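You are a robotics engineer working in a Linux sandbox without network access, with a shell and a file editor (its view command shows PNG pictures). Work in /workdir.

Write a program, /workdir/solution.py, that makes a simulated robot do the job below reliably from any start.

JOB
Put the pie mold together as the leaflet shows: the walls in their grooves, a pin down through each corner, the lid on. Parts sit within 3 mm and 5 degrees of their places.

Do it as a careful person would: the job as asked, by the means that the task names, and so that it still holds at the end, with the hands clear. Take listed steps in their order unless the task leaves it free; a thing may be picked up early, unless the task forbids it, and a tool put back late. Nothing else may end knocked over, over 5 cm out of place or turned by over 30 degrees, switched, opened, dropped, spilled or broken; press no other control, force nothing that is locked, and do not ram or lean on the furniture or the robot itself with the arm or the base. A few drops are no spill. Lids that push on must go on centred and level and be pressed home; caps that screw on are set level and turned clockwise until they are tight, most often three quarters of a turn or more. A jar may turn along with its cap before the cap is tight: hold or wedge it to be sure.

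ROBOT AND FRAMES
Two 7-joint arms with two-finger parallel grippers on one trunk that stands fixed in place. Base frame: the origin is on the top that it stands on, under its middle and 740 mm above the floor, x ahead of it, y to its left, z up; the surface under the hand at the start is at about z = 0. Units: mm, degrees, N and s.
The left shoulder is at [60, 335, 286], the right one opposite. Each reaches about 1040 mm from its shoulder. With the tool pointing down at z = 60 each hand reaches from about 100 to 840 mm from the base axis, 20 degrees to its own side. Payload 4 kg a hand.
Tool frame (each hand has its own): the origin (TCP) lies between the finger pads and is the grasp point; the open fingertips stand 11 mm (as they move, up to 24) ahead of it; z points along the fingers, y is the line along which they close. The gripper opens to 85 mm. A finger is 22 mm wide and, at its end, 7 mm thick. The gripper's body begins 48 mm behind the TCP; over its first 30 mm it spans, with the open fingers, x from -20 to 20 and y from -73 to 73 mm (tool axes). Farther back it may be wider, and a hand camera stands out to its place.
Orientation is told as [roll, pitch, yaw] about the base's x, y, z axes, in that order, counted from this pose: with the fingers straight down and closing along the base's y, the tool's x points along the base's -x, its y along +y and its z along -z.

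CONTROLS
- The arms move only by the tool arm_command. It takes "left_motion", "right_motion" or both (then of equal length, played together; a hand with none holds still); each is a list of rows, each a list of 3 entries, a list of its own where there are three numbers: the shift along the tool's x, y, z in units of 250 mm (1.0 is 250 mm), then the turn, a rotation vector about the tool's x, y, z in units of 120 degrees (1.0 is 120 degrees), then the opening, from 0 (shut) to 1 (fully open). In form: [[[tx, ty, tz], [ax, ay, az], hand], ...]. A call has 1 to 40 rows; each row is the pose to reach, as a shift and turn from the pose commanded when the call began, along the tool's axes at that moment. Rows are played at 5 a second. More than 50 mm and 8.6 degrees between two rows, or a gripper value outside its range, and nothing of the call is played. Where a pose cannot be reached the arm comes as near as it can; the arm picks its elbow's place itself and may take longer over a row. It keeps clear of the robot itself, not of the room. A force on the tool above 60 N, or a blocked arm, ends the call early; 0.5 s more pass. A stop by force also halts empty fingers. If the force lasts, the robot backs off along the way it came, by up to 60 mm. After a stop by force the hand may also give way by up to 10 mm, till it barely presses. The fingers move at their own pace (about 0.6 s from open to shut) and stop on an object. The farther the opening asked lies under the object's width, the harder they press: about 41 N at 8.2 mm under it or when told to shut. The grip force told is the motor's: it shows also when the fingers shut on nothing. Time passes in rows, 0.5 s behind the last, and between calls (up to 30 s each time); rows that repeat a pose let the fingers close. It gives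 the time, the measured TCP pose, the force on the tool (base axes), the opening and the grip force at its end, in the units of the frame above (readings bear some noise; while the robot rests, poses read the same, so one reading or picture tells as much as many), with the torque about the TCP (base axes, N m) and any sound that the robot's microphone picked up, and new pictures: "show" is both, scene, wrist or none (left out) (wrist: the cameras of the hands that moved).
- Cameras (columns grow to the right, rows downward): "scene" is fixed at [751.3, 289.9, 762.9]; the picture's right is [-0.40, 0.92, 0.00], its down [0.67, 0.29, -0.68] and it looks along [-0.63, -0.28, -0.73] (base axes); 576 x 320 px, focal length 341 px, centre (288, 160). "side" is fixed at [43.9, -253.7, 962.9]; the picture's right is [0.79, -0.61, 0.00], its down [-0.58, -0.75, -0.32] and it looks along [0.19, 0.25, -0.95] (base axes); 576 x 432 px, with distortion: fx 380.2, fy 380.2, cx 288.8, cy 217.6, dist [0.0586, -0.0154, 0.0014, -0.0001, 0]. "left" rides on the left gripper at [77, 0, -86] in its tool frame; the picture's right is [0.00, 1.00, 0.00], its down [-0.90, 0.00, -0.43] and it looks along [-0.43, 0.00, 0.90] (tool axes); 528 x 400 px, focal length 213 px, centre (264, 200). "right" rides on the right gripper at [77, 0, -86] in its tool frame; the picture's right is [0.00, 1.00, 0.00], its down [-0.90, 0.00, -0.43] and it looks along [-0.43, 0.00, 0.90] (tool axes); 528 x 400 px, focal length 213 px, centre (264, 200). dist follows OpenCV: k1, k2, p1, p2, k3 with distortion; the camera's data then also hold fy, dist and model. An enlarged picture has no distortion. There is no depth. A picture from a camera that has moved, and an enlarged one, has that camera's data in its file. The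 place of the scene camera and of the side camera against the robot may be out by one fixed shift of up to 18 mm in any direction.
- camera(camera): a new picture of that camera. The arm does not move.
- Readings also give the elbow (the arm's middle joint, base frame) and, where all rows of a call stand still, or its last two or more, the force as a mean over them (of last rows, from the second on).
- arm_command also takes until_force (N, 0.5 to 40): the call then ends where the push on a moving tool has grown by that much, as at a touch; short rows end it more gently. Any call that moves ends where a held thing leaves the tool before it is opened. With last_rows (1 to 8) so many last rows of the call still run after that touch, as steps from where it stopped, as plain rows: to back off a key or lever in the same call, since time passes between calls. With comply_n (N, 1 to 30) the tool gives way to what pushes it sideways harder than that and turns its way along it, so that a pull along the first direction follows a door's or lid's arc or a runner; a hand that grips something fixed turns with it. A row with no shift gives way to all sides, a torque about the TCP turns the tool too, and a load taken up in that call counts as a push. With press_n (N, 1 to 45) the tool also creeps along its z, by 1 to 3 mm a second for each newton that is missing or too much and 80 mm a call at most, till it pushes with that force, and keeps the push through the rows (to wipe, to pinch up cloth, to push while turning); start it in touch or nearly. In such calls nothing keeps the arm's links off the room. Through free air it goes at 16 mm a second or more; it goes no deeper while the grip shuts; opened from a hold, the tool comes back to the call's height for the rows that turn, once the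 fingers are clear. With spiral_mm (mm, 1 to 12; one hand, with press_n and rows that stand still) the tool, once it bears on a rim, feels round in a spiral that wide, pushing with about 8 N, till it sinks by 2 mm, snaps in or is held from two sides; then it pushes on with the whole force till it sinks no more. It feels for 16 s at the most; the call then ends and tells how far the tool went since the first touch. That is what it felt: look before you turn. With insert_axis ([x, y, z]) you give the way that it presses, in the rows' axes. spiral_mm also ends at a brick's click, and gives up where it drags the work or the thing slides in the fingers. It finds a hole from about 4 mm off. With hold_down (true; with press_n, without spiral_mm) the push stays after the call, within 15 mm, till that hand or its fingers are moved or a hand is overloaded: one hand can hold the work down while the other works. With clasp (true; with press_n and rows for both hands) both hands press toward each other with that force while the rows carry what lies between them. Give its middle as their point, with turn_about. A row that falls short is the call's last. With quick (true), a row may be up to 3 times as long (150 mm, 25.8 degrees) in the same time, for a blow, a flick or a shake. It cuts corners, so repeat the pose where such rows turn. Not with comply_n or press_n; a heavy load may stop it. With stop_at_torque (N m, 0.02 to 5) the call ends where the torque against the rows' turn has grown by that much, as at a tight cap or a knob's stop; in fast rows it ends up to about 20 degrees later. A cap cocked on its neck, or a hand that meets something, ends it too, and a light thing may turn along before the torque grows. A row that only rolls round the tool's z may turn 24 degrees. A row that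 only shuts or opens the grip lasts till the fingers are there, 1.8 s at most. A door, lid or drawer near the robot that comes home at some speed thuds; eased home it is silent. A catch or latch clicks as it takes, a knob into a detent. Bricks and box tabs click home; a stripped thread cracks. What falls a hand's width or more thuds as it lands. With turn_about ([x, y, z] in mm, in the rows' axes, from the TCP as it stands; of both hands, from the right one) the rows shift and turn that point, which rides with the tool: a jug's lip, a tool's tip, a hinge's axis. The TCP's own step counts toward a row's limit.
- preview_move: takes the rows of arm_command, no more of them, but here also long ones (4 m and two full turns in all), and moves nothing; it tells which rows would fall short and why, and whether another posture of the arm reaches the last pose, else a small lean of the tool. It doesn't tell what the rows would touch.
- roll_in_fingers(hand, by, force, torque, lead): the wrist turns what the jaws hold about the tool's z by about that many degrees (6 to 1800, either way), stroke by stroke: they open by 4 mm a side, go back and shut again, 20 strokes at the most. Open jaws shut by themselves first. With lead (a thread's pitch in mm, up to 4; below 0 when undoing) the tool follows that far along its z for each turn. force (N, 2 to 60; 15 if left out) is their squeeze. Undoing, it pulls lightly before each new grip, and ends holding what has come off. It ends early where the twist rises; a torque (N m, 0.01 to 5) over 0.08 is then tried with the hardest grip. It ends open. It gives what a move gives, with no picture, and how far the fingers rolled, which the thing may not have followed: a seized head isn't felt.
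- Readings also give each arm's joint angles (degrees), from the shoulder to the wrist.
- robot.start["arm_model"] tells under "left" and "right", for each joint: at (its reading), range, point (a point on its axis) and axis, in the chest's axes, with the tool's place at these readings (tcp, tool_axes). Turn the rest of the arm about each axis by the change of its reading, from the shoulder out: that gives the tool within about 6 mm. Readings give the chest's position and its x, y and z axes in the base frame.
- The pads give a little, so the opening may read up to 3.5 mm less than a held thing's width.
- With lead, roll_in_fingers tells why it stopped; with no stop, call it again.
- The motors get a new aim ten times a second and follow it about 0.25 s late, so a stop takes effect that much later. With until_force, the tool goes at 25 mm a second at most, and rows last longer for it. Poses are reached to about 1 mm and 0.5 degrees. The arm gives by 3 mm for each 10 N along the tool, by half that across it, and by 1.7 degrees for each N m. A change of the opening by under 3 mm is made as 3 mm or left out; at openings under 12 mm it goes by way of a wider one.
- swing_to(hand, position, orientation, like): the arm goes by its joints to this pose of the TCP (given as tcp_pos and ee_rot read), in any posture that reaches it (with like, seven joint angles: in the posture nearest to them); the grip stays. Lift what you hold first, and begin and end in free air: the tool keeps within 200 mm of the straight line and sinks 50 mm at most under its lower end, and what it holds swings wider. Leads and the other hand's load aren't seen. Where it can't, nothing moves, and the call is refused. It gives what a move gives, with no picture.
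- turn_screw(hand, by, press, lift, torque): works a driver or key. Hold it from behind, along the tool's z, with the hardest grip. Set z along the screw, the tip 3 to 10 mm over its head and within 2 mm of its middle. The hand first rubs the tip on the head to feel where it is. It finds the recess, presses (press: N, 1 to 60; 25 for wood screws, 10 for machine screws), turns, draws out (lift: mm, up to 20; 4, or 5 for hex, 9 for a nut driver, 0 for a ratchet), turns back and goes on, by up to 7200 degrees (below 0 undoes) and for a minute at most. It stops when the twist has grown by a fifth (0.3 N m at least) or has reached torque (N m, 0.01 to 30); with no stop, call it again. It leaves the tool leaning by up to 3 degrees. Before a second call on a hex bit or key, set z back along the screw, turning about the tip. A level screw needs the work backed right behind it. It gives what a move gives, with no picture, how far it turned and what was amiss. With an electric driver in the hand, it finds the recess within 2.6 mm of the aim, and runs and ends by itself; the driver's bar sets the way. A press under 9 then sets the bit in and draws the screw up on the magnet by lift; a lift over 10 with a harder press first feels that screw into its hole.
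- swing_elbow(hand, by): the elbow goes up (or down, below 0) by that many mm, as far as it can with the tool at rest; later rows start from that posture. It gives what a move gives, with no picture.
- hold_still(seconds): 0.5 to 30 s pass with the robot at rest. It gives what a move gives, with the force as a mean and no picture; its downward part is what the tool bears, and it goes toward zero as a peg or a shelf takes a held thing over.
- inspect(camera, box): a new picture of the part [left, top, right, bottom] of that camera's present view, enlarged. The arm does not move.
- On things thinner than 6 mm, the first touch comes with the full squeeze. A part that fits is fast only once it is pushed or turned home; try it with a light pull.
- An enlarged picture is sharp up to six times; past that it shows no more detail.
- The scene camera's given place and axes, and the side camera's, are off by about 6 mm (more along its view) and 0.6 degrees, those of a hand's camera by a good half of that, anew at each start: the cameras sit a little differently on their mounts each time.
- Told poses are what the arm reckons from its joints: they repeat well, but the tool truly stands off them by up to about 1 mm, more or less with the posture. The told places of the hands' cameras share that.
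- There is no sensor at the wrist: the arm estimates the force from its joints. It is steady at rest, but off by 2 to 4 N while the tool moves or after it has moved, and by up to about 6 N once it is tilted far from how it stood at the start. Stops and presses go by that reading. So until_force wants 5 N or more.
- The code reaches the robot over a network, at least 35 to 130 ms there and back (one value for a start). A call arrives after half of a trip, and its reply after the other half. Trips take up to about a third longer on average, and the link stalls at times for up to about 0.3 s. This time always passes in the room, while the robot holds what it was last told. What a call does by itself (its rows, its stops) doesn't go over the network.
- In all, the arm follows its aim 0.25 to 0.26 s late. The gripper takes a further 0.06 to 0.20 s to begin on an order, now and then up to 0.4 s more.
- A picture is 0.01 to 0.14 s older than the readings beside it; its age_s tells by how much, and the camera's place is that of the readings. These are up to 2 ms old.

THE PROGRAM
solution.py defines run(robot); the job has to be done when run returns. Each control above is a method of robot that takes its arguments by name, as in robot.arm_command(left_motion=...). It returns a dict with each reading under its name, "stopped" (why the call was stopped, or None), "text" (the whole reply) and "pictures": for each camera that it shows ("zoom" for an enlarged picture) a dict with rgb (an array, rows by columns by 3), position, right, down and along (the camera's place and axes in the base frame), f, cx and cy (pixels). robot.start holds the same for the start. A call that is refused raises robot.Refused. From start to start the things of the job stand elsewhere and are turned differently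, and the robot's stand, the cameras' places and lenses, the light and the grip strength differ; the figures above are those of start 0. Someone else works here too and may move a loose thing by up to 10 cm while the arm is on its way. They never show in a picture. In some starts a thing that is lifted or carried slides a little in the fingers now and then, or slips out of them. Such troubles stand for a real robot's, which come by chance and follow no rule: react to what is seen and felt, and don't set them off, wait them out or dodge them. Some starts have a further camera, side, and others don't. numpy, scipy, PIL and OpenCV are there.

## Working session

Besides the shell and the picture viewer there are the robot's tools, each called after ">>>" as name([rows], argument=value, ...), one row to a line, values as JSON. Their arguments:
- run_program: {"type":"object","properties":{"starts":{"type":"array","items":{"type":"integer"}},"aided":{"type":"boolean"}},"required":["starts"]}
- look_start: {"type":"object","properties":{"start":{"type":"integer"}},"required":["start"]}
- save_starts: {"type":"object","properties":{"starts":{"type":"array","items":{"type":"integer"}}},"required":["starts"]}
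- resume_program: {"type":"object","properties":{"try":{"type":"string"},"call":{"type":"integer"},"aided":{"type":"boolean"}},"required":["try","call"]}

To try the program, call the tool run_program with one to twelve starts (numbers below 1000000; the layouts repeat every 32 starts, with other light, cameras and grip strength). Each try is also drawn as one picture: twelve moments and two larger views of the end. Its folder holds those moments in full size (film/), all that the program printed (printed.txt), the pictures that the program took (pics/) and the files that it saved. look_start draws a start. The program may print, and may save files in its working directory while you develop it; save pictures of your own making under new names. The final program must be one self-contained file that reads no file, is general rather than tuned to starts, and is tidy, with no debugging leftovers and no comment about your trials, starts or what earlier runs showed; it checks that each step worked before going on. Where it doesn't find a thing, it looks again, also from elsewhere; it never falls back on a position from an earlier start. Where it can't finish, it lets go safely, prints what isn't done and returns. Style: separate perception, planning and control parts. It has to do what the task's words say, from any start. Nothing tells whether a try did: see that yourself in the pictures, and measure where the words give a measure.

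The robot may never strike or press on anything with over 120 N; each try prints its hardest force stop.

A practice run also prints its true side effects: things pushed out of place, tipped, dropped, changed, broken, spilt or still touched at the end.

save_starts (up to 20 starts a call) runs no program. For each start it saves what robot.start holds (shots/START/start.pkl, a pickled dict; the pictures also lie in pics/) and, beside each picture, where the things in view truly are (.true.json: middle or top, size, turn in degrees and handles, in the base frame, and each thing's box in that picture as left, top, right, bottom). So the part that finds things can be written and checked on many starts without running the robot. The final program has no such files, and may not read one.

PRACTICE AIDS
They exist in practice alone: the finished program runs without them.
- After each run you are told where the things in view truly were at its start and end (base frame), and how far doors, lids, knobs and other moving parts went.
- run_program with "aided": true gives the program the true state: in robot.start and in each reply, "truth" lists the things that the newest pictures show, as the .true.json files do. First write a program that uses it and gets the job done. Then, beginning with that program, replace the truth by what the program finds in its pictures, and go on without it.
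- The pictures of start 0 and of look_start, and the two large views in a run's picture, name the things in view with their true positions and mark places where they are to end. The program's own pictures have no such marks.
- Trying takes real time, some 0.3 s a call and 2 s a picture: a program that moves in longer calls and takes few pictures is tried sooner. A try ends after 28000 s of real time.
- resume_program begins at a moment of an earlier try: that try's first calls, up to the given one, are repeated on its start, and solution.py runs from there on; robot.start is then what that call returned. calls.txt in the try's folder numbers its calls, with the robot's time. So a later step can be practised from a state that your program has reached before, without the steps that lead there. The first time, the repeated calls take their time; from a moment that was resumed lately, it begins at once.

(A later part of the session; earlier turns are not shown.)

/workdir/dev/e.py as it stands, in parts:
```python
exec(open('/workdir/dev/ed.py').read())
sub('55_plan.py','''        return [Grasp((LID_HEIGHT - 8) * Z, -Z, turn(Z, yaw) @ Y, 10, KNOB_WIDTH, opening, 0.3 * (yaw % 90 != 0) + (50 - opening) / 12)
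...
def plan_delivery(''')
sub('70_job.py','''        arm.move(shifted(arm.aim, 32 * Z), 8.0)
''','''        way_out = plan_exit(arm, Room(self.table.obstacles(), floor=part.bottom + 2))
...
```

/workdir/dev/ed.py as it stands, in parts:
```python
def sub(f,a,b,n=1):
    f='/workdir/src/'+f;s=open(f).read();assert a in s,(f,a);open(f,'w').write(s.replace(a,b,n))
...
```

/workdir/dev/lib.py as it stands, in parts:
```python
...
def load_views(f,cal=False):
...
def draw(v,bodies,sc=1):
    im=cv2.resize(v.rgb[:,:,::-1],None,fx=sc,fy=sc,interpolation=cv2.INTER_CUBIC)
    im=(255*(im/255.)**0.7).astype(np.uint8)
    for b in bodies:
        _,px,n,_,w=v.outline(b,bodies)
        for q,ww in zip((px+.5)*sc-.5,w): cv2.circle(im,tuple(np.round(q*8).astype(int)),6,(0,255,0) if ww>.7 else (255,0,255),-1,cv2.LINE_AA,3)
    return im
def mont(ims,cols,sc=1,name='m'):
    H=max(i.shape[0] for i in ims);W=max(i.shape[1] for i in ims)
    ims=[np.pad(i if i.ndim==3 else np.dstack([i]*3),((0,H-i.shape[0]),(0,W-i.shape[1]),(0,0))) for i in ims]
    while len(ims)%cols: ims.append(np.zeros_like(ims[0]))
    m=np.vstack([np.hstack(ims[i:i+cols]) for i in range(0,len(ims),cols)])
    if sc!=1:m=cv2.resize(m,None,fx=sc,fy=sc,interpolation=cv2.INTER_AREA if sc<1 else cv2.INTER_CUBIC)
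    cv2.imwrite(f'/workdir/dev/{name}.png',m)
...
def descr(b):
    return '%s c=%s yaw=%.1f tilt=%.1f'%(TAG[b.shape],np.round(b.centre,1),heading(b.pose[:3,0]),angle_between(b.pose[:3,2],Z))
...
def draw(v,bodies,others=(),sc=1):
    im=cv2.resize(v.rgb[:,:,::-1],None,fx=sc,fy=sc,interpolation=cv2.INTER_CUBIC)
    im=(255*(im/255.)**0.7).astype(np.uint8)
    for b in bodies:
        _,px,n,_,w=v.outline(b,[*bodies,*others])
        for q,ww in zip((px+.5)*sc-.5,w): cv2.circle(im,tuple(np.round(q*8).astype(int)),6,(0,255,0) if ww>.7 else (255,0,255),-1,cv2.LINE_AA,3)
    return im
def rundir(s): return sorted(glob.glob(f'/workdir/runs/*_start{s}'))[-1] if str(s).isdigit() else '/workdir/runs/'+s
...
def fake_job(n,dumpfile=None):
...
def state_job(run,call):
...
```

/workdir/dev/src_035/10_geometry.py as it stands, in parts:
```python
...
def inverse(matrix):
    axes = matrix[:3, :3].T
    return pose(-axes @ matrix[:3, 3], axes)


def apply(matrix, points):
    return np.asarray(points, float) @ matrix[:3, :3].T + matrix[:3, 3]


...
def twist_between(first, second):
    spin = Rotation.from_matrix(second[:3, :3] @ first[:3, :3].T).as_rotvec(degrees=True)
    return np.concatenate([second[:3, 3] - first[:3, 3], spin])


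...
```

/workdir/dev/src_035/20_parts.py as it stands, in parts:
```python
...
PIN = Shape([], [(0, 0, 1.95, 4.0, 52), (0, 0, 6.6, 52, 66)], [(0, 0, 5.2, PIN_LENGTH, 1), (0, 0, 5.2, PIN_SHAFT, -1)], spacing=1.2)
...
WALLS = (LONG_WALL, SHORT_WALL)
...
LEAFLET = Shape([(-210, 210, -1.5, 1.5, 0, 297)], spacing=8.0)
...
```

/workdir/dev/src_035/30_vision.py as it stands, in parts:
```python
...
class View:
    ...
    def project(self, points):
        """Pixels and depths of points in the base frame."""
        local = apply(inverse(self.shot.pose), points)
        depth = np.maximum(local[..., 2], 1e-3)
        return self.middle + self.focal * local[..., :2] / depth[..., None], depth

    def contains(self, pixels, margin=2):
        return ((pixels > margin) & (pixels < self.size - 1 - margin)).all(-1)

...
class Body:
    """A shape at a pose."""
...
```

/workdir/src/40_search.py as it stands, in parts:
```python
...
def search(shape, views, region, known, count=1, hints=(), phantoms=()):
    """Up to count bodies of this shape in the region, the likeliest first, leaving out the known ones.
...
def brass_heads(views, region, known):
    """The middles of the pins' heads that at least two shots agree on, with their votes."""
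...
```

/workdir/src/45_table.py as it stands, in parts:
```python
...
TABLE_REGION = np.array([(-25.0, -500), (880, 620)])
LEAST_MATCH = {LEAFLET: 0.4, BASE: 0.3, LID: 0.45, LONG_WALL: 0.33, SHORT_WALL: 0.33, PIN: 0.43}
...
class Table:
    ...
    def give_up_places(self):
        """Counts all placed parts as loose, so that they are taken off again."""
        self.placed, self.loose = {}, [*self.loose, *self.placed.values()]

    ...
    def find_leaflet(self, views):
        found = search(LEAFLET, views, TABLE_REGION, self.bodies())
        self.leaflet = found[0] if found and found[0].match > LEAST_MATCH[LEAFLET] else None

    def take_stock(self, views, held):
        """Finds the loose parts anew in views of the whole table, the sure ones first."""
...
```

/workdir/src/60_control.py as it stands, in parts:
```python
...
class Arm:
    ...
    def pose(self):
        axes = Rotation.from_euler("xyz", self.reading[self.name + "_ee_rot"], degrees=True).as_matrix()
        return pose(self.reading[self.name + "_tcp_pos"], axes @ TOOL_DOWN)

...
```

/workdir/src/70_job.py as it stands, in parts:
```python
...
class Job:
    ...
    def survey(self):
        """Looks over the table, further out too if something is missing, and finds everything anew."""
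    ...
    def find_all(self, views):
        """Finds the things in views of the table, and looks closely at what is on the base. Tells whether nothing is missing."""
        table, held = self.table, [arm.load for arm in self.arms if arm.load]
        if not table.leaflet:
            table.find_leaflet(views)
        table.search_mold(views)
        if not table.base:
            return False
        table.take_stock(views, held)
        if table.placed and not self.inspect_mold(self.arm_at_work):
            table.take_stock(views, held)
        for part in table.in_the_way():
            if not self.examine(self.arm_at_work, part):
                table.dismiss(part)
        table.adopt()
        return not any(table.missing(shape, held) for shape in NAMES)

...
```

```bash
cd /workdir; cat > dev/t_ph2.py <<'EOF'
exec(open('/workdir/dev/lib.py').read())
f=sorted(glob.glob(rundir('036_start159')+'/*survey.pkl'))[2]
views,ex=load_views(f)
job,T=state_job('036_start159',446);t=job.table
t.give_up_places()
print([descr(b) for b in t.loose if b.shape in WALLS],len(t.placed))
t.take_stock(views,[])
print([descr(b)+' %.2f'%b.match for b in t.loose if b.shape in WALLS])
print([(x['name'],x['centre'],x['tilt']) for x in ex['truth'] if 'wall' in x['name']])
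EOF
time python dev/t_ph2.py | cut -c1-700; ls runs/036_start159/state* runs/036_start151/state* | tr '\n' ' ' | cut -c1-1500; W=160 dev/L 159 | grep -E 'DROP|SETBACK|fit' | head -12;  W=160 dev/L 151 | grep -E 'DROP|SETBACK' | head -20
```

```text
['short c=[132.5 207.9   2.4] yaw=-47.5 tilt=90.0', 'long c=[254.8  65.6  35.5] yaw=-92.8 tilt=148.8', 'short c=[229.3  -6.4  36.7] yaw=177.4 tilt=0.0', 'long c=[192.1  76.2  36.1] yaw=86.9 tilt=0.4'] 0
  find ['lid c=[369.4 -90.6  24. ] yaw=71.4 tilt=0.6']
  find ['pin c=[226.1 241.2  42.1] yaw=-0.1 tilt=0.3', 'pin c=[276.9 -78.3  42. ] yaw=0.3 tilt=1.9', 'pin c=[291.3 241.3  42.2] yaw=-0.1 tilt=1.9', 'pin c=[211.3 -77.9  42. ] yaw=-0.0 tilt=1.8']
  find ['long c=[193.   77.2  37.5] yaw=86.6 tilt=0.9', 'long c=[307.9  71.4  10.2] yaw=-92.9 tilt=91.4']
  find ['short c=[229.3  -5.9  36.6] yaw=177.0 tilt=0.3', 'short c=[132.6 208.9   2.8] yaw=-48.0 tilt=87.4']
['long c=[193.   77.2  37.5] yaw=86.6 tilt=0.9 0.63', 'long c=[307.9  71.4  10.2] yaw=-92.9 tilt=91.4 0.54', 'short c=[229.3  -5.9  36.6] yaw=177.0 tilt=0.3 0.60', 'short c=[132.6 208.9   2.8] yaw=-48.0 tilt=87.4 0.52']
[('long mold wall', [389.0, 450.0, 33.0], 0), ('long mold wall', [388.0, 451.0, 64.0], 0), ('long mold wall', [262.0, 74.0, 131.0], 0), ('long mold wall', [295.0, 304.0, 41.0], 0), ('long mold wall', [295.0, 304.0, 73.0], 0), ('long mold wall', [206.0, 76.0, 128.0], 2), ('short mold wall', [238.0, -265.0, 17.0], 72), ('short mold wall', [238.0, -265.0, 49.0], 72), ('short mold wall', [338.0, 25.0, 210.0], 45), ('short mold wall', [286.0, 0.0, 166.0], 22), ('short mold wall', [230.0, -23.0, 130.0], 1), ('short mold wall', [201.0, -252.0, 11.0], 92), ('short mold wall', [200.0, -251.0, 42.0], 92), ('long mold wall', [275.0, 72.0, 37.0], 0), ('short mold wall',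 [340.0, -26.0, 211.0], 45), ('lon
runs/036_start151/state_0061.z runs/036_start151/state_0081.z runs/036_start151/state_0127.z runs/036_start151/state_0214.z runs/036_start151/state_0254.z runs/036_start151/state_0305.z runs/036_start151/state_0330.z runs/036_start151/state_0399.z runs/036_start151/state_0422.z runs/036_start151/state_0495.z runs/036_start151/state_0516.z runs/036_start151/state_0552.z runs/036_start151/state_0573.z runs/036_start151/state_0640.z runs/036_start151/state_0661.z runs/036_start151/state_0698.z runs/036_start151/state_0719.z runs/036_start151/state_0756.z runs/036_start151/state_0784.z runs/036_start151/state_0860.z runs/036_start151/state_0868.z runs/036_start151/state_0892.z runs/036_start151/state_1110.z runs/036_start151/state_1133.z runs/036_start159/state_0061.z runs/036_start159/state_0081.z runs/036_start159/state_0126.z runs/036_start159/state_0147.z runs/036_start159/state_0193.z runs/036_start159/state_0235.z runs/036_start159/state_0307.z runs/036_start159/state_0343.z runs/036_start159/state_0438.z runs/036_start159/state_0446.z runs/036_start159/state_0544.z runs/036_start159/state_0566.z runs/036_start159/state_0576.z runs/036_start159/state_0690.z runs/036_start159/state_0733.z runs/036_start159/state_0746.z runs/036_start159/state_0784.z runs/036_start159/state_0798.z runs/036_start159/state_0818.z runs/036_start159/state_0865.z runs/036_start159/state_0928.z runs/036_start159/state_1033.z runs/036_start159/state_1097.z runs/036_start159/state_1177.z runs/036_sta
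61 fit long 0.55 [388. 450.7 32.3] yaw=-29.5 lean=0.5 <[-1. -0.3 -0.7] 1 t0> left 1.4
126 fit long 0.55 [294.4 304.3 42.2] yaw=-180.0 lean=0.3 <[-0.6 0.3 1.2] 0 t0> left 3.3
193 fit short 0.53 [238.2 -264.4 15.3] yaw=19.3 lean=67.8 <[0.2 0.6 -1.7] 0 t72> right 15.9
307 fit short 0.54 [200.3 -251. 10.5] yaw=-173.6 lean=91.6 <[0.3 0. -0.5] -1 t92> left 3.4
347 DROP short right [244.4 153.9 170.8]
438 fit short 0.65 [229.3 -6.7 37.] yaw=177.4 lean=0.1 <[0.3 0.3 0.] 0 t0> left 200.0
446 fit short 0.62 [229.3 -6.4 36.7] yaw=177.4 lean=0.0 <[0.3 0.6 -0.3] 0 t0> left 200.0
454 SETBACK a short wall cannot be taken 
544 fit short 0.38 [190.8 36.3 37.] yaw=87.1 lean=0.5 <[-38.2 43.3 -0.] -90 t0> left 16.1
576 fit long 0.39 [243.4 79. 12.2] yaw=-94.5 lean=97.4 <[-31.6 7. -24.8] -2 t0> left 200.0
587 SETBACK a long wall cannot be taken 
690 fit long 0.70 [307.7 70.9 10.] yaw=-93.0 lean=90.1 <[0.7 0.9 0.] 0 t90> right 15.0
149 DROP long left [301.2 180.2 161.3]
575 DROP pin left [290. 229.8 181.3]
786 DROP pin right [267.4 92.2 181.7]
894 DROP pin right [277.9 164.7 183.5]
1147 SETBACK a corner pin does not go into a socket 
1151 SETBACK the right arm finds no way to its work 
1151 SETBACK the right arm finds no way to its work 
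1151 SETBACK the right arm finds no way to its work 
1151 SETBACK the right arm finds no way to its work 
1151 SETBACK the right arm finds no way to its work 
1151 SETBACK the right arm finds no way to its work 
1151 SETBACK the right arm finds no way to its work 
1151 SETBACK the right arm finds no way to its work 
1151 SETBACK the right arm finds no way to its work 
1151 SETBACK the right arm finds no way to its work 
1151 SETBACK the right arm finds no way to its work 
1151 SETBACK the right arm finds no way to its work 
1151 SETBACK the right arm finds no way to its work 
1151 SETBACK the right arm finds no way to its work 
1151 SETBACK the right arm finds no way to its work 
real	0m21.181s
user	0m21.018s
sys	0m0.179s
```

```bash
cd /workdir; cp -r src dev/src_037; cat dev/build.py; python dev/build.py resume 036_start151 1133; sed -n 1130,1138p runs/036_start151/calls.txt | cut -c1-120
```

```text
import sys,glob
final=len(sys.argv)>1 and sys.argv[1]=='final'
res=None
if len(sys.argv)>1 and sys.argv[1]=='resume':
    import base64
    res=base64.b64encode(open('/workdir/runs/%s/state_%04d.z'%(sys.argv[2],int(sys.argv[3])),'rb').read()).decode();del sys.argv[1:4]
files=[f for f in sorted(glob.glob('/workdir/src/*.py')) if not(final and 'dev' in f)]+([] if final else sys.argv[1:])
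parts=[open(f).read().strip('\n') for f in files]
text='\n\n\n'.join(parts)+'\n'
if res: text+='RESUME=%r\n'%res
if final: text=''.join(l for l in text.splitlines(True) if not l.rstrip().endswith('# DEV'))
open('/workdir/solution.py','w').write(text)
compile(text,'solution.py','exec');print(len(text.splitlines()),'lines')
2571 lines
1130 1679.1 s arm_command
1131 1680.2 s hold_still
1132 1680.3 s inspect
1133 1681.8 s arm_command
1134 1682.0 s preview_move
1135 1683.4 s arm_command
1136 1684.8 s arm_command
1137 1685.9 s hold_still
1138 1686.0 s inspect
```

>>> resume_program(try="036_start151", call=1133, aided=true)

```text
start 151: the program ran to its end; ended at 8118 s after 4371 calls; force stops 0; side effects: none; picture: runs/037_start151/film.png
truly, at the start (base frame, mm): pie mold base middle [230.0, 72.0, 4.0], turned -93.0 degrees; long mold wall middle [377.0, 215.0, 41.0], turned -97.0 degrees; short mold wall middle [242.0, -189.0, 41.0], turned -3.0 degrees; long mold wall middle [268.0, 482.0, 10.0], turned -144.0 degrees; short mold wall middle [297.0, -286.0, 33.0], turned -31.0 degrees; corner pin middle [226.0, 240.0, 42.0], turned -90.0 degrees; corner pin middle [291.0, 241.0, 42.0], turned -90.0 degrees; corner pin middle [211.0, -79.0, 42.0], turned -90.0 degrees; corner pin middle [276.0, -79.0, 42.0], turned -90.0 degrees; pie mold lid middle [357.0, -155.0, 24.0], turned -90.0 degrees; leaflet middle [523.0, 26.0, 133.0], turned -90.0 degrees; chocolate cookie middle [844.0, 129.0, 119.0], turned -96.0 degrees; mold parts board middle [295.0, 310.0, 17.0], turned -90.0 degrees; cherry cookie middle [850.0, 39.0, 119.0], turned -78.0 degrees; mold parts board middle [295.0, -150.0, 17.0], turned -90.0 degrees; sweet bun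 middle [872.0, -17.0, 284.0]
truly, at the end (base frame, mm): pie mold base middle [233.0, 69.0, 4.0], turned -92.0 degrees; long mold wall middle [274.0, 68.0, 37.0], turned 88.0 degrees; short mold wall middle [230.0, -11.0, 37.0], turned -2.0 degrees; long mold wall middle [192.0, 71.0, 37.0], turned -92.0 degrees; short mold wall middle [236.0, 150.0, 37.0], turned 178.0 degrees; corner pin middle [191.0, 156.0, 54.0], turned 14.0 degrees; corner pin middle [429.0, -38.0, 5.0], turned -159.0 degrees; corner pin middle [185.0, -14.0, 54.0], turned -133.0 degrees; corner pin middle [280.0, 153.0, 54.0], turned -16.0 degrees; pie mold lid middle [357.0, -155.0, 24.0], turned -90.0 degrees; mold parts board middle [295.0, -150.0, 17.0], turned -90.0 degrees; leaflet middle [530.0, 26.0, 133.0], turned -89.0 degrees; mold parts board middle [296.0, 310.0, 17.0], turned -90.0 degrees
setback: a corner pin does not go into a socket
setback: a corner pin does not go into a socket
setback: a corner pin does not go into a socket
setback: the fingers met something at a short wall
setback: a corner pin cannot be taken
a long wall does not sit in its place
setback: the fingers missed a short wall
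setback: the fingers missed a short wall
setback: the fingers missed a short wall
setback: the fingers missed a short wall
setback: a corner pin is not where it seemed
setback: the fingers missed a corner pin
setback: a corner pin cannot be taken
setback: the fingers missed a corner pin
setback: no corner pin is in sight
setback: no corner pin is in sight
setback: no corner pin is in sight
setback: no corner pin is in sight
setback: no corner pin is in sight
setback: no corner pin is in sight
setback: no corner pin is in sight
setback: no corner pin is in sight
setback: a corner pin is not where it seemed
a corner pin does not sit in its place
setback: no corner pin is in sight
setback: no corner pin is in sight
setback: no corner pin is in sight
setback: no corner pin is in sight
setback: no corner pin is in sight
setback: no corner pin is in sight
setback: no corner pin is in sight
setback: a corner pin is not where it seemed
setback: no corner pin is in sight
setback: no corner pin is in sight
setback: no corner pin is in sight
setback: no corner pin is in sight
setback: no corner pin is in sight
not in place: corner pin, lid
```

```bash
cd /workdir; W=190 dev/L 151 | grep -E 'fit|set down|SETBACK|drag|find \[.pin|refresh pin' | cut -c1-330 | awk '$1<3300' | head -150
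```

```text
1146 SETBACK a corner pin does not go into a socket 
1203 find ['pin 0.79 [231.7 57.8 62.6] yaw=-0.4 lean=6.9 <[-4.3 -0.2 0.6] 0 t7>', 'pin 0.61 [204.2 -146. 7.1] yaw=-170.6 lean=82.1 <[-0.8 -4. -6.9] 0 t94>', 'pin 0.57 [229.6 80.7 4.6] yaw=-7
1211 refresh pin 0.70 [235.1 56.9 63.2] yaw=88.4 lean=10.5 <[-0.9 -1.1 1.2] 0 t7>
1219 refresh pin 0.23 [230.6 81.8 2.4] yaw=-77.7 lean=81.0 <[3.6 47.8 -11.6] 0 t90>
1227 refresh pin 0.22 [231.2 82.3 3.4] yaw=-86.0 lean=86.1 <[4.2 48.3 -10.6] 0 t90>
1285 find ['pin 0.79 [231.7 57.8 62.6] yaw=-0.4 lean=6.9 <[-4.3 -0.2 0.6] 0 t7>', 'pin 0.61 [204.2 -146. 7.1] yaw=-170.6 lean=82.1 <[-0.8 -4. -6.9] 0 t94>', 'pin 0.61 [235.7 31.8 2.3] yaw=10
1293 refresh pin 0.63 [235. 55.8 61.9] yaw=-0.1 lean=10.2 <[-1. -2.2 -0.1] 0 t7>
1303 refresh pin 0.43 [232.6 34.1 3.1] yaw=96.6 lean=82.1 <[5.6 0.1 -10.9] 0 t90>
1313 refresh pin 0.55 [227.2 33.6 14.1] yaw=132.6 lean=88.2 <[0.2 -0.4 0.1] 0 t90>
1361 SETBACK a corner pin does not go into a socket 
1417 find ['pin 0.74 [238. 56.8 63.3] yaw=0.5 lean=10.8 <[2. -1.2 1.3] 0 t7>', 'pin 0.59 [204.9 -143.4 14.7] yaw=11.4 lean=97.3 <[-0.1 -1.4 0.7] 0 t94>', 'pin 0.52 [227.5 34.3 14.6] yaw=67.3
1417 find ['pin 0.68 [228.8 38. 16.7] yaw=69.3 lean=83.4 <[1.8 4. 2.7] 0 t90>']
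1425 refresh pin 0.71 [235.5 58.2 63.2] yaw=0.0 lean=8.1 <[-0.5 0.2 1.2] 0 t7>
1467 refresh pin 0.58 [228.4 35.6 11.1] yaw=69.3 lean=81.6 <[1.4 1.6 -2.9] 0 t90>
1481 find ['pin 0.76 [237.7 56.6 61.4] yaw=0.4 lean=10.4 <[1.7 -1.4 -0.6] 0 t7>', 'pin 0.59 [204.9 -143.4 14.7] yaw=11.4 lean=97.3 <[-0.1 -1.4 0.7] 0 t94>', 'pin 0.57 [226.7 32.8 13.3] yaw=6
1481 find ['pin 0.72 [227.1 33.3 14.] yaw=62.3 lean=88.1 <[0.1 -0.7 0.] 0 t90>']
1489 refresh pin 0.72 [235.6 57.6 61.5] yaw=-0.2 lean=6.8 <[-0.4 -0.4 -0.5] 0 t7>
1525 refresh pin 0.69 [226.4 33.4 14.] yaw=69.9 lean=84.1 <[-0.6 -0.6 0.] 0 t90>
1545 fit pin 0.72 [235.6 57.6 61.5] yaw=-0.2 lean=6.8 <[-0.4 -0.4 -0.5] 0 t7> right 21.8
1554 refresh pin 0.72 [234.7 56.6 61.6] yaw=-0.7 lean=8.0 <[-1.3 -1.4 -0.4] 0 t7>
1583 SETBACK a corner pin does not go into a socket 
1640 find ['pin 0.80 [278.5 247. 21.] yaw=2.6 lean=27.7 <[8.5 -2. -8.] 0 t54>', 'pin 0.67 [308.3 -475.8 42.] yaw=-0.3 lean=0.7 <[85.3 -184.8 -268.] 0 t13>', 'pin 0.67 [324.8 -450.5 65.2] yaw
1666 set down at [330. 110. -4.] 0.0
1680 fit short 0.70 [228.7 98.1 41.5] yaw=-87.3 lean=0.3 <[-0.3 1.1 0.5] -0 t0> right 15.8
1701 set down at [346. 30. 0.] -90.00000000000003
1712 fit long 0.68 [263.2 -24.3 56.7] yaw=-67.8 lean=14.0 <[0.2 0.7 -0.3] 0 t14> right 1.6
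1733 set down at [427. -287. 0.] -135.0
1744 fit long 0.72 [148.1 73.7 9.9] yaw=87.6 lean=90.7 <[0.1 0.7 -0.1] -0 t90> right 13.0
1833 fit long 0.43 [430. -289.2 33.] yaw=-134.9 lean=0.2 <[0. 0.8 0.] 0 t0> right 3.0
1905 fit short 0.43 [350.4 30.7 33.8] yaw=-90.0 lean=0.3 <[0.4 0.7 0.8] 0 t0> right 2.1
1996 fit short 0.49 [221.6 -101. 34.7] yaw=-80.6 lean=91.1 <[-0.4 -2. 0.7] 0 t90> left 4.9
2017 SETBACK the fingers met something at a short wall 
2072 find ['pin 0.83 [271.9 247. 26.8] yaw=7.5 lean=43.0 <[1.9 -2. -2.2] 0 t54>', 'pin 0.75 [418.8 11.9 5.9] yaw=91.1 lean=87.4 <[0.8 -0.1 -1.1] 0 t90>', 'pin 0.71 [203.3 -141. 13.] yaw=13.8
2089 refresh pin 0.79 [226.5 35. 15.1] yaw=140.9 lean=90.0 <[-0.5 1. 1.1] 0 t90>
2089 fit pin 0.79 [226.5 35. 15.1] yaw=140.9 lean=90.0 <[-0.5 1. 1.1] 0 t90> left 200.0
2097 refresh pin 0.82 [226.5 35.1 14.5] yaw=78.8 lean=89.2 <[-0.5 1.1 0.5] 0 t90>
2097 SETBACK a corner pin cannot be taken 
2151 find ['pin 0.75 [284.4 246. 18.5] yaw=0.1 lean=11.5 <[14.4 -3. -10.5] 0 t54>', 'pin 0.73 [419. 11.6 7.2] yaw=-92.3 lean=92.8 <[1. -0.4 0.2] 0 t90>', 'pin 0.62 [204.4 -140.7 14.] yaw=15.
2151 find ['pin 0.47 [227.4 34.7 9.6] yaw=70.9 lean=83.5 <[0.4 0.7 -4.4] 0 t90>']
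2168 refresh pin 0.78 [226.3 34.8 15.3] yaw=89.2 lean=89.8 <[-0.7 0.8 1.3] 0 t90>
2168 fit pin 0.78 [226.3 34.8 15.3] yaw=89.2 lean=89.8 <[-0.7 0.8 1.3] 0 t90> left 200.0
2176 refresh pin 0.75 [226.2 35. 14.5] yaw=64.7 lean=88.9 <[-0.8 1. 0.5] 0 t90>
2176 fit short 0.68 [236. 151. 37.6] yaw=-2.1 lean=0.4 <[-0. 1. 0.6] -0 t0> right 16.9
2198 set down at [346. 30. 0.] -90.00000000000003
2209 fit long 0.70 [191.6 71.4 37.7] yaw=87.8 lean=0.7 <[-0.4 0.4 0.7] -0 t0> right 1.6
2230 set down at [134. 90. 0.] 89.99999999999999
2243 fit long 0.71 [272.9 68.6 37.2] yaw=-92.4 lean=0.6 <[-1.1 0.6 0.2] -0 t0> right 1.7
2267 set down at [366. 210. 0.] -90.00000000000003
2277 fit pin 0.75 [226.2 35. 14.5] yaw=64.7 lean=88.9 <[-0.8 1. 0.5] 0 t90> right 15.7
2286 refresh pin 0.75 [227.3 34.4 14.8] yaw=-106.0 lean=90.1 <[0.3 0.4 0.8] 0 t90>
2300 set down at [96. 230. 7.] -89.98953730312226
2311 fit long 0.43 [370.4 210.6 30.6] yaw=-89.9 lean=0.3 <[-0.6 3.6 -10.4] 0 t7> right 1.5
2376 fit long 0.43 [129.9 89.6 33.] yaw=90.2 lean=0.0 <[-1.1 0.6 0.] 0 t0> right 1.5
2455 fit long 0.69 [192.4 69.6 38.6] yaw=88.3 lean=1.6 <[0.4 -0.4 -0.4] 0 t2> right 1.6
2519 fit short 0.43 [350.1 30.3 32.7] yaw=-90.0 lean=0.2 <[0.1 0.3 -0.3] -0 t0> right 2.2
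2607 fit short 0.47 [220.4 -97.7 33.9] yaw=-78.3 lean=90.4 <[0.4 -0.7 -1.1] 1 t90> right 19.6
2631 set down at [383. 30. 5.] -90.00000000000003
2645 fit short 0.43 [349.4 30.2 10.9] yaw=-89.9 lean=89.9 <[-1.6 0.2 2.9] 0 t94> left 3.3
2666 SETBACK the fingers missed a short wall 
2721 find ['pin 0.83 [277.1 241.5 19.7] yaw=1.7 lean=26.2 <[7.1 -7.5 -9.3] 0 t54>', 'pin 0.83 [325.8 -11. 10.] yaw=0.0 lean=97.7 <[-1.2 -1. -0.] 0 t96>', 'pin 0.77 [130.5 232.1 6.7] yaw=-0.8
2730 fit short 0.50 [346.1 33.1 6.4] yaw=-91.7 lean=92.0 <[-0.9 0.1 -1.6] -1 t94> left 31.1
2738 drag short 0.67 [345.8 33.7 7.5] yaw=-91.5 lean=93.3 <[-1.2 0.7 -0.5] -0 t94> left [0. 50. 0.] [346. 34. 27.] [0. 0. -1.]
2747 fit short 0.67 [345.8 83.7 7.5] yaw=-91.5 lean=93.3 <[-3.2 1.7 -0.5] -0 t94> left 3.4
2769 SETBACK the fingers missed a short wall 
2824 find ['pin 0.82 [279.7 238.6 17.5] yaw=0.5 lean=20.3 <[9.7 -10.4 -11.5] 0 t54>', 'pin 0.79 [418. 12.2 7.4] yaw=-94.3 lean=93.5 <[-0. 0.2 0.4] 0 t90>', 'pin 0.77 [323.9 42.6 8.3] yaw=-0.
2833 fit short 0.51 [343.9 86.6 8.2] yaw=-92.0 lean=95.9 <[-1.1 0.6 0.2] 0 t94> left 200.0
2841 drag short 0.68 [343.6 86.9 8.1] yaw=-92.3 lean=93.9 <[-1.4 0.9 0.1] -0 t94> left [25. -43. 0.] [344. 87. 28.] [0. 0. -1.]
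2850 fit short 0.68 [368.6 43.6 8.1] yaw=-92.3 lean=93.9 <[-1.4 -0.4 0.1] 1 t94> left 4.0
2873 SETBACK the fingers missed a short wall 
2928 find ['pin 0.83 [276.7 241.5 24.5] yaw=0.6 lean=20.4 <[6.7 -7.5 -4.5] 0 t54>', 'pin 0.76 [130.3 230.9 11.7] yaw=-172.5 lean=92.0 <[0.3 -0.1 4.7] 0 t90>', 'pin 0.76 [344.1 -4.7 10.8] yaw
2937 fit short 0.48 [370.5 38. 6.9] yaw=-94.1 lean=93.2 <[-0.5 0. -1.1] 1 t94> left 200.0
2945 drag short 0.70 [370.7 38.8 8.3] yaw=-94.9 lean=94.4 <[-0.3 0.8 0.3] 0 t94> left [-25. 43. 0.] [371. 39. 28.] [0. 0. -1.]
2955 fit short 0.70 [345.7 82.1 8.3] yaw=-94.9 lean=94.4 <[-2.3 2.1 0.3] -1 t94> left 4.1
2976 SETBACK the fingers missed a short wall 
3031 find ['pin 0.83 [272. 248.7 28.8] yaw=11.0 lean=47.2 <[2. -0.3 -0.2] 0 t54>', 'pin 0.83 [323.1 39.9 9.2] yaw=-6.5 lean=95.3 <[-0.9 -1.1 -0.8] 0 t96>', 'pin 0.74 [418.7 11.4 5.7] yaw=89.
3040 fit short 0.52 [345.5 82.7 7.4] yaw=-95.3 lean=92.5 <[-0.5 -0.3 -0.6] -0 t94> left 200.0
3048 drag short 0.70 [345.1 83.5 8.2] yaw=-95.6 lean=94.2 <[-0.9 0.5 0.2] -1 t94> right [25. -43. 0.] [345. 83. 28.] [0. 0. -1.]
3060 fit short 0.70 [370.1 40.2 8.2] yaw=-95.6 lean=94.2 <[-1.9 0.2 0.2] 0 t94> right 4.0
3176 fit pin 0.83 [272. 248.7 28.8] yaw=11.0 lean=47.2 <[2. -0.3 -0.2] 0 t54> right 6.5
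3187 refresh pin 0.73 [268.9 249.5 29.6] yaw=17.7 lean=56.1 <[-1.1 0.5 0.6] 0 t54>
3240 fit pin 0.72 [130.8 232.1 6.1] yaw=0.5 lean=83.4 <[0.8 1.1 -0.9] 0 t90> right 13.6
3249 refresh pin 0.77 [130.3 230.7 7.6] yaw=146.0 lean=90.6 <[0.3 -0.3 0.6] 0 t90>
3297 fit pin 0.83 [323.1 39.9 9.2] yaw=-6.5 lean=95.3 <[-0.9 -2.1 -0.8] 0 t96> right 16.6
```

```bash
cd /workdir; W=200 dev/L 151 2645 2668 | cut -c1-200; echo; W=200 dev/L 151 3060 3080 | cut -c1-200;  echo; W=330 dev/L 151 | grep -E 'fit|set down|SETBACK|drag|find \[.pin|find \[\]|refresh pin' | cut -c1-260 | awk '$1>3400' | head -30
```

```text
2645 fit short 0.43 [349.4 30.2 10.9] yaw=-89.9 lean=89.9 <[-1.6 0.2 2.9] 0 t94> left 3.3
2654 refresh short 0.69 [349.4 30.7 7.5] yaw=-90.3 lean=93.6 <[-1.6 0.7 -0.5] -0 t94>
2658 hover short 0.69 [350. 30.6 8.7] yaw=-90.9 lean=95.7 <[-1. 0.6 0.7] -1 t94>
2658 final short 0.69 [349.5 30.8 7.5] yaw=-90.4 lean=94.1 <[-1.5 0.8 -0.5] -0 t94>
2660 feel False [-0.3 0.3 -0.5] [-1.5 -1.8 0.1]
2663 feel True [0.2 0.1 5.4] [-2. -0.9 2.3]
2665 grip left 80.9 [-0.2 -1.9 3.7]
2666 SETBACK the fingers missed a short wall 

3060 fit short 0.70 [370.1 40.2 8.2] yaw=-95.6 lean=94.2 <[-1.9 0.2 0.2] 0 t94> right 4.0
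3070 refresh short 0.65 [371.6 39.8 8.] yaw=-95.8 lean=94.3 <[-0.4 -0.2 0.] 0 t94>
3075 hover short 0.67 [372.3 40.4 7.6] yaw=-96.0 lean=93.6 <[0.3 0.4 -0.4] 0 t94>
3075 final short 0.66 [371.9 40. 8.2] yaw=-95.9 lean=94.2 <[-0.1 -0. 0.2] 0 t94>
3077 feel False [0.5 0. 0.4] [1.1 -1.1 -1.5]
3080 feel True [0.2 -0.2 4.6] [1.6 0.5 -1.8]

3405 SETBACK the fingers missed a corner pin 
3461 find ['pin 0.70 [424.3 -12. 4.4] yaw=100.2 lean=82.1 <[1.3 1. -2.6] 0 t90>']
3470 fit pin 0.70 [424.3 -12. 4.4] yaw=100.2 lean=82.1 <[1.3 1. -2.6] 0 t90> left 200.0
3478 refresh pin 0.76 [423.2 -12.1 4.9] yaw=103.6 lean=86.2 <[0.2 0.9 -2.1] 0 t90>
3478 SETBACK a corner pin cannot be taken 
3532 find ['pin 0.66 [424.5 -12.4 5.6] yaw=98.5 lean=84.1 <[1.5 0.6 -1.4] 0 t90>']
3542 fit pin 0.66 [424.5 -12.4 5.6] yaw=98.5 lean=84.1 <[1.5 0.6 -1.4] 0 t90> left 200.0
3550 refresh pin 0.78 [422.2 -12.8 6.9] yaw=-112.4 lean=90.1 <[-0.8 0.2 -0.1] 0 t90>
3561 SETBACK the fingers missed a corner pin 
3617 find ['pin 0.37 [189.1 140.3 88.1] yaw=-0.1 lean=5.3 <[-1.9 -15.7 34.1] 0 t1>']
3617 find ['pin 0.37 [189.1 140.3 88.1] yaw=-0.1 lean=5.3 <[-1.9 -15.7 34.1] 0 t1>']
3640 find ['pin 0.37 [189.1 140.3 88.1] yaw=-0.1 lean=5.3 <[-1.9 -15.7 34.1] 0 t1>']
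3640 find ['pin 0.37 [189.1 140.3 88.1] yaw=-0.1 lean=5.3 <[-1.9 -15.7 34.1] 0 t1>']
3650 SETBACK no corner pin is in sight 
3705 find []
3705 find []
3728 find []
3728 find []
3738 SETBACK no corner pin is in sight 
3792 find []
3792 find []
3815 find []
3815 find []
3825 SETBACK no corner pin is in sight 
3879 find ['pin 0.41 [295.6 353.9 24.8] yaw=-4.3 lean=67.4 <[25.6 104.9 -4.2] 0 t54>']
3879 find ['pin 0.41 [295.6 353.9 24.8] yaw=-4.3 lean=67.4 <[25.6 104.9 -4.2] 0 t54>']
3902 find []
3902 find []
3912 SETBACK no corner pin is in sight 
3966 find []
```

```bash
cd /workdir; W=200 dev/L 151 3385 3406 | cut -c1-160; W=200 dev/L 151 3550 3562 | cut -c1-160; cat > dev/t_lost.py <<'EOF'
exec(open('/workdir/dev/lib.py').read())
fs=sorted(glob.glob(rundir('037_start151')+'/*survey.pkl'));f=fs[-1]
views,ex=load_views(f)
bodies=[Body(globals()[n],p) for n,p,m in ex['bodies']]
leaf=[b for b in bodies if b.shape is LEAFLET][0];print(leaf.pose.round(2))
c=np.array([429,-38,5.]);ims=[]
for v in views:
    px,d=v.project(c)
    if v.contains(px,10) and v.focal>250 and d>0:
        im=draw(v,[leaf],[],3);x,y=(px*3).astype(int);im=np.pad(im,((200,200),(200,200),(0,0)))[y:y+400,x:x+400];ims.append(im)
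mont(ims[:8],4,0.8)
print(apply(inverse(leaf.pose),[c]))
print(brass_heads(views,np.array([(350,-150),(520,100)]),bodies))
EOF
python dev/t_lost.py
```

```text
3391 refresh pin 0.81 [417.6 12.3 6.3] yaw=154.6 lean=89.8 <[-0.4 0.3 -0.7] 0 t90>
3395 hover pin 0.78 [417.9 12.7 8.] yaw=-97.8 lean=92.5 <[-0.1 0.7 1.] 0 t90>
3395 final pin 0.78 [417.7 12.4 6.5] yaw=175.1 lean=90.0 <[-0.3 0.4 -0.5] 0 t90>
3397 feel False [-1. -0.1 -0.8] [-1.1 -0.9 0.8]
3402 feel False [0.4 0.3 0.1] [-2.3 0.1 1.9]
3404 grip left 19.3 [-3.1 2.6 11.1]
3405 SETBACK the fingers missed a corner pin 
3550 refresh pin 0.78 [422.2 -12.8 6.9] yaw=-112.4 lean=90.1 <[-0.8 0.2 -0.1] 0 t90>
3554 hover pin 0.78 [422.6 -12.5 8.5] yaw=-82.3 lean=92.4 <[-0.4 0.5 1.5] 0 t90>
3554 final pin 0.76 [422.3 -12.6 7.] yaw=-16.1 lean=90.1 <[-0.7 0.4 -0.] 0 t90>
3556 feel False [-0.3 0.1 -0.3] [-0.4 -0.1 1.4]
3558 feel False [-0. 0.1 0.2] [-0.9 -0.2 3.]
3560 grip left 18.5 [-1.9 1.5 12.4]
3561 SETBACK the fingers missed a corner pin 
[[ -0.     0.86   0.52 426.24]
 [ -1.    -0.     0.    26.19]
 [  0.    -0.52   0.86   7.09]
 [  0.     0.     0.     1.  ]]
[[64.18  3.62 -0.38]]
[(array([423.19, -13.38,   5.  ]), np.float64(0.6752154575059648))]
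```

View /workdir/dev/m.png

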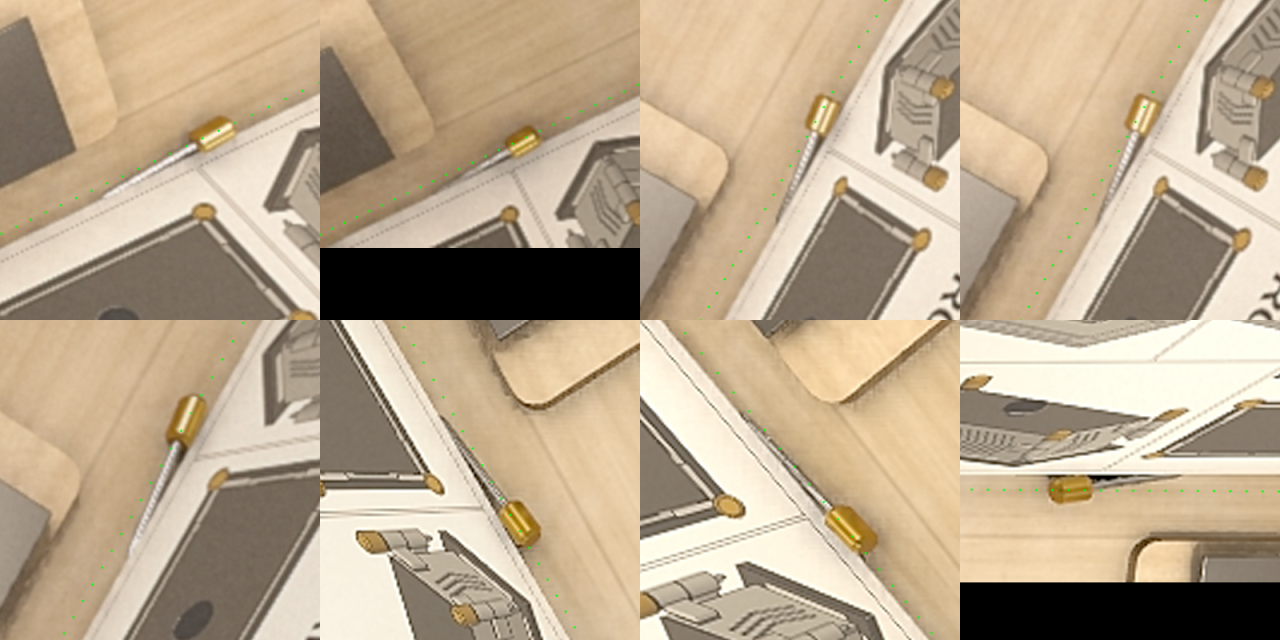

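```bash
cd /workdir; cat > /tmp/e5.py <<'EOF'
exec(open('/workdir/dev/ed.py').read())
sub('45_table.py','''        found = search(LEAFLET, views, TABLE_REGION, self.bodies())
        self.leaflet = found[0] if found and found[0].match > LEAST_MATCH[LEAFLET] else None
''','''        before, self.leaflet = self.leaflet, None
        found = search(LEAFLET, views, TABLE_REGION, self.bodies(), hints=[before] if before else [])
        self.leaflet = found[0] if found and found[0].match > LEAST_MATCH[LEAFLET] else before
''')
sub('70_job.py','''        if not table.leaflet:
            table.find_leaflet(views)
''','''        table.find_leaflet(views)
''')
EOF
python /tmp/e5.py && python dev/lint.py; cat > dev/t_leaf.py <<'EOF'
exec(open('/workdir/dev/lib.py').read())
fs=[sorted(glob.glob(rundir('037_start151')+'/*survey.pkl'))[-1]]
for r in ('036_start152','036_start153','036_start156','036_start158','036_start159','036_start160','031_start146','031_start147','031_start150'):
    fs+=sorted(glob.glob(rundir(r)+'/*survey.pkl'))[1:3]
for f in fs:
    views,ex=load_views(f);n=int(f.split('start')[1].split('/')[0])%32
    job=fake_job(n,f);t=job.table;old=t.leaflet;t0=time.time()
    t.find_leaflet(views)
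    print(f[14:],'%.2f'%old.match,'%.2f'%t.leaflet.match,twist_between(old.pose,t.leaflet.pose).round(1),'%.1fs'%(time.time()-t0),len(views))
    if f==fs[0]: print([descr(b) for b in search(PIN,views,TABLE_REGION,t.bodies())])
EOF
time python dev/t_leaf.py
```

```text
undefined set()
unused ['run', 'persistent_id', 'persistent_load']
attrs {'STOREY', '__dict__', 'CELL'}
037_start151/240_survey.pkl 0.76 0.74 [ 8.5 -1.5  0.7 -0.1 -0.9  0.8] 2.7s 30
['pin c=[429.1 -36.7   5. ] yaw=99.2 tilt=86.4']
036_start152/026_survey.pkl 0.79 0.74 [ 0.4  0.5 -2.8  0.2 -1.  -0. ] 2.2s 24
036_start152/046_survey.pkl 0.79 0.77 [-0.2 -0.  -0.7 -0.1  0.3 -0.1] 2.3s 24
036_start153/017_survey.pkl 0.79 0.71 [-0.6 -0.5  0.1  0.5  0.3  0.1] 2.3s 24
036_start153/051_survey.pkl 0.79 0.76 [-0.6 -1.3 -0.5  0.6  0.6  0.1] 2.2s 24
036_start156/012_survey.pkl 0.81 0.76 [-0.3 -0.3  1.8  0.1  1.9  0. ] 2.2s 24
036_start156/017_survey.pkl 0.81 0.79 [-0.5  0.1  2.   0.   1.6  0. ] 2.2s 24
036_start158/005_survey.pkl 0.84 0.78 [-0.4 -0.1  0.1  0.2  0.1  0. ] 2.4s 24
036_start158/021_survey.pkl 0.84 0.79 [ 0.  -0.5 -0.2 -0.1 -0.1 -0. ] 2.2s 24
036_start159/031_survey.pkl 0.70 0.71 [-0.1  0.2  0.   0.1 -0.3  0.2] 2.4s 24
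036_start159/038_survey.pkl 0.70 0.69 [-0.1  0.2  1.7 -0.   1.1 -0. ] 2.2s 24
036_start160/042_survey.pkl 0.74 0.75 [ 0.  -0.4 -0.8  0.   0.5 -0.1] 2.4s 24
036_start160/055_survey.pkl 0.74 0.73 [ 1.1  0.8  0.1  0.3 -1.2 -0.1] 2.7s 30
031_start146/013_survey.pkl 0.82 0.80 [ 0.1  0.2  0.7 -0.1 -0.1  0.1] 2.7s 36
031_start146/059_survey.pkl 0.82 0.78 [ 0.5 -1.7 -2.  -0.3  0.1  0.1] 2.1s 24
031_start147/043_survey.pkl 0.82 0.77 [ 0.5  0.1 -4.7  0.2 -1.2 -0.1] 2.4s 24
031_start147/047_survey.pkl 0.82 0.78 [ 0.  -0.1 -3.8  0.2 -0.9 -0.1] 2.4s 24
031_start150/004_survey.pkl 0.73 0.79 [-0.3  0.6 -0.9  0.  -2.2  0. ] 2.3s 24
031_start150/013_survey.pkl 0.73 0.76 [-0.7 -0.   1.6  0.3 -0.3  0. ] 2.1s 24
real	0m52.145s
user	0m51.548s
sys	0m0.819s
```

```bash
cd /workdir; rm -rf dev/src_038; cp -r src dev/src_038; python dev/build.py final; grep -nE 'DEV|log\(|snap\(|dump\(|keep\(|RESUME|truth|open\(|pickle' solution.py; awk 'length>150' solution.py | wc -l; python -m pyflakes solution.py 2>/dev/null; grep -n '^\s*#' solution.py | grep -v '====='
```

```text
2442 lines
383:        return cv2.GaussianBlur(np.log(self.rgb.astype(np.float32) + 14), (0, 0), 0.8)
2
12:# Geometry: poses are 4 x 4 matrices, lengths are mm, angles are degrees
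223:# The kit: shapes of the parts, and their places on the base
311:# The robot's own shapes
350:# Perception: pictures, and fitting the shapes to their edges
376:        # Edge energy with its direction as a doubled angle, so that the sign of the contrast drops out.
596:# Perception: searching the table for the parts
1031:# Perception: what is known of the things on the table
1111:    # ---------------------------------------------------------------------------- the mold
1194:    # ---------------------------------------------------------------------------- the loose parts
1242:# Planning: the arms' kinematics
1308:# Planning: grasps, viewpoints and routes
1696:# Control: moving one arm and its camera
1973:# The job
1981:# The stops of a part on its way in: how far outward of its place and how far above it. A short wall comes
1982:# down outside the long walls' knuckles and then slides in between them, so that their roundness guides it.
2015:    # ---------------------------------------------------------------------------- looking
2137:    # ---------------------------------------------------------------------------- taking
2247:    # ---------------------------------------------------------------------------- putting
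2399:    # ---------------------------------------------------------------------------- the steps
```

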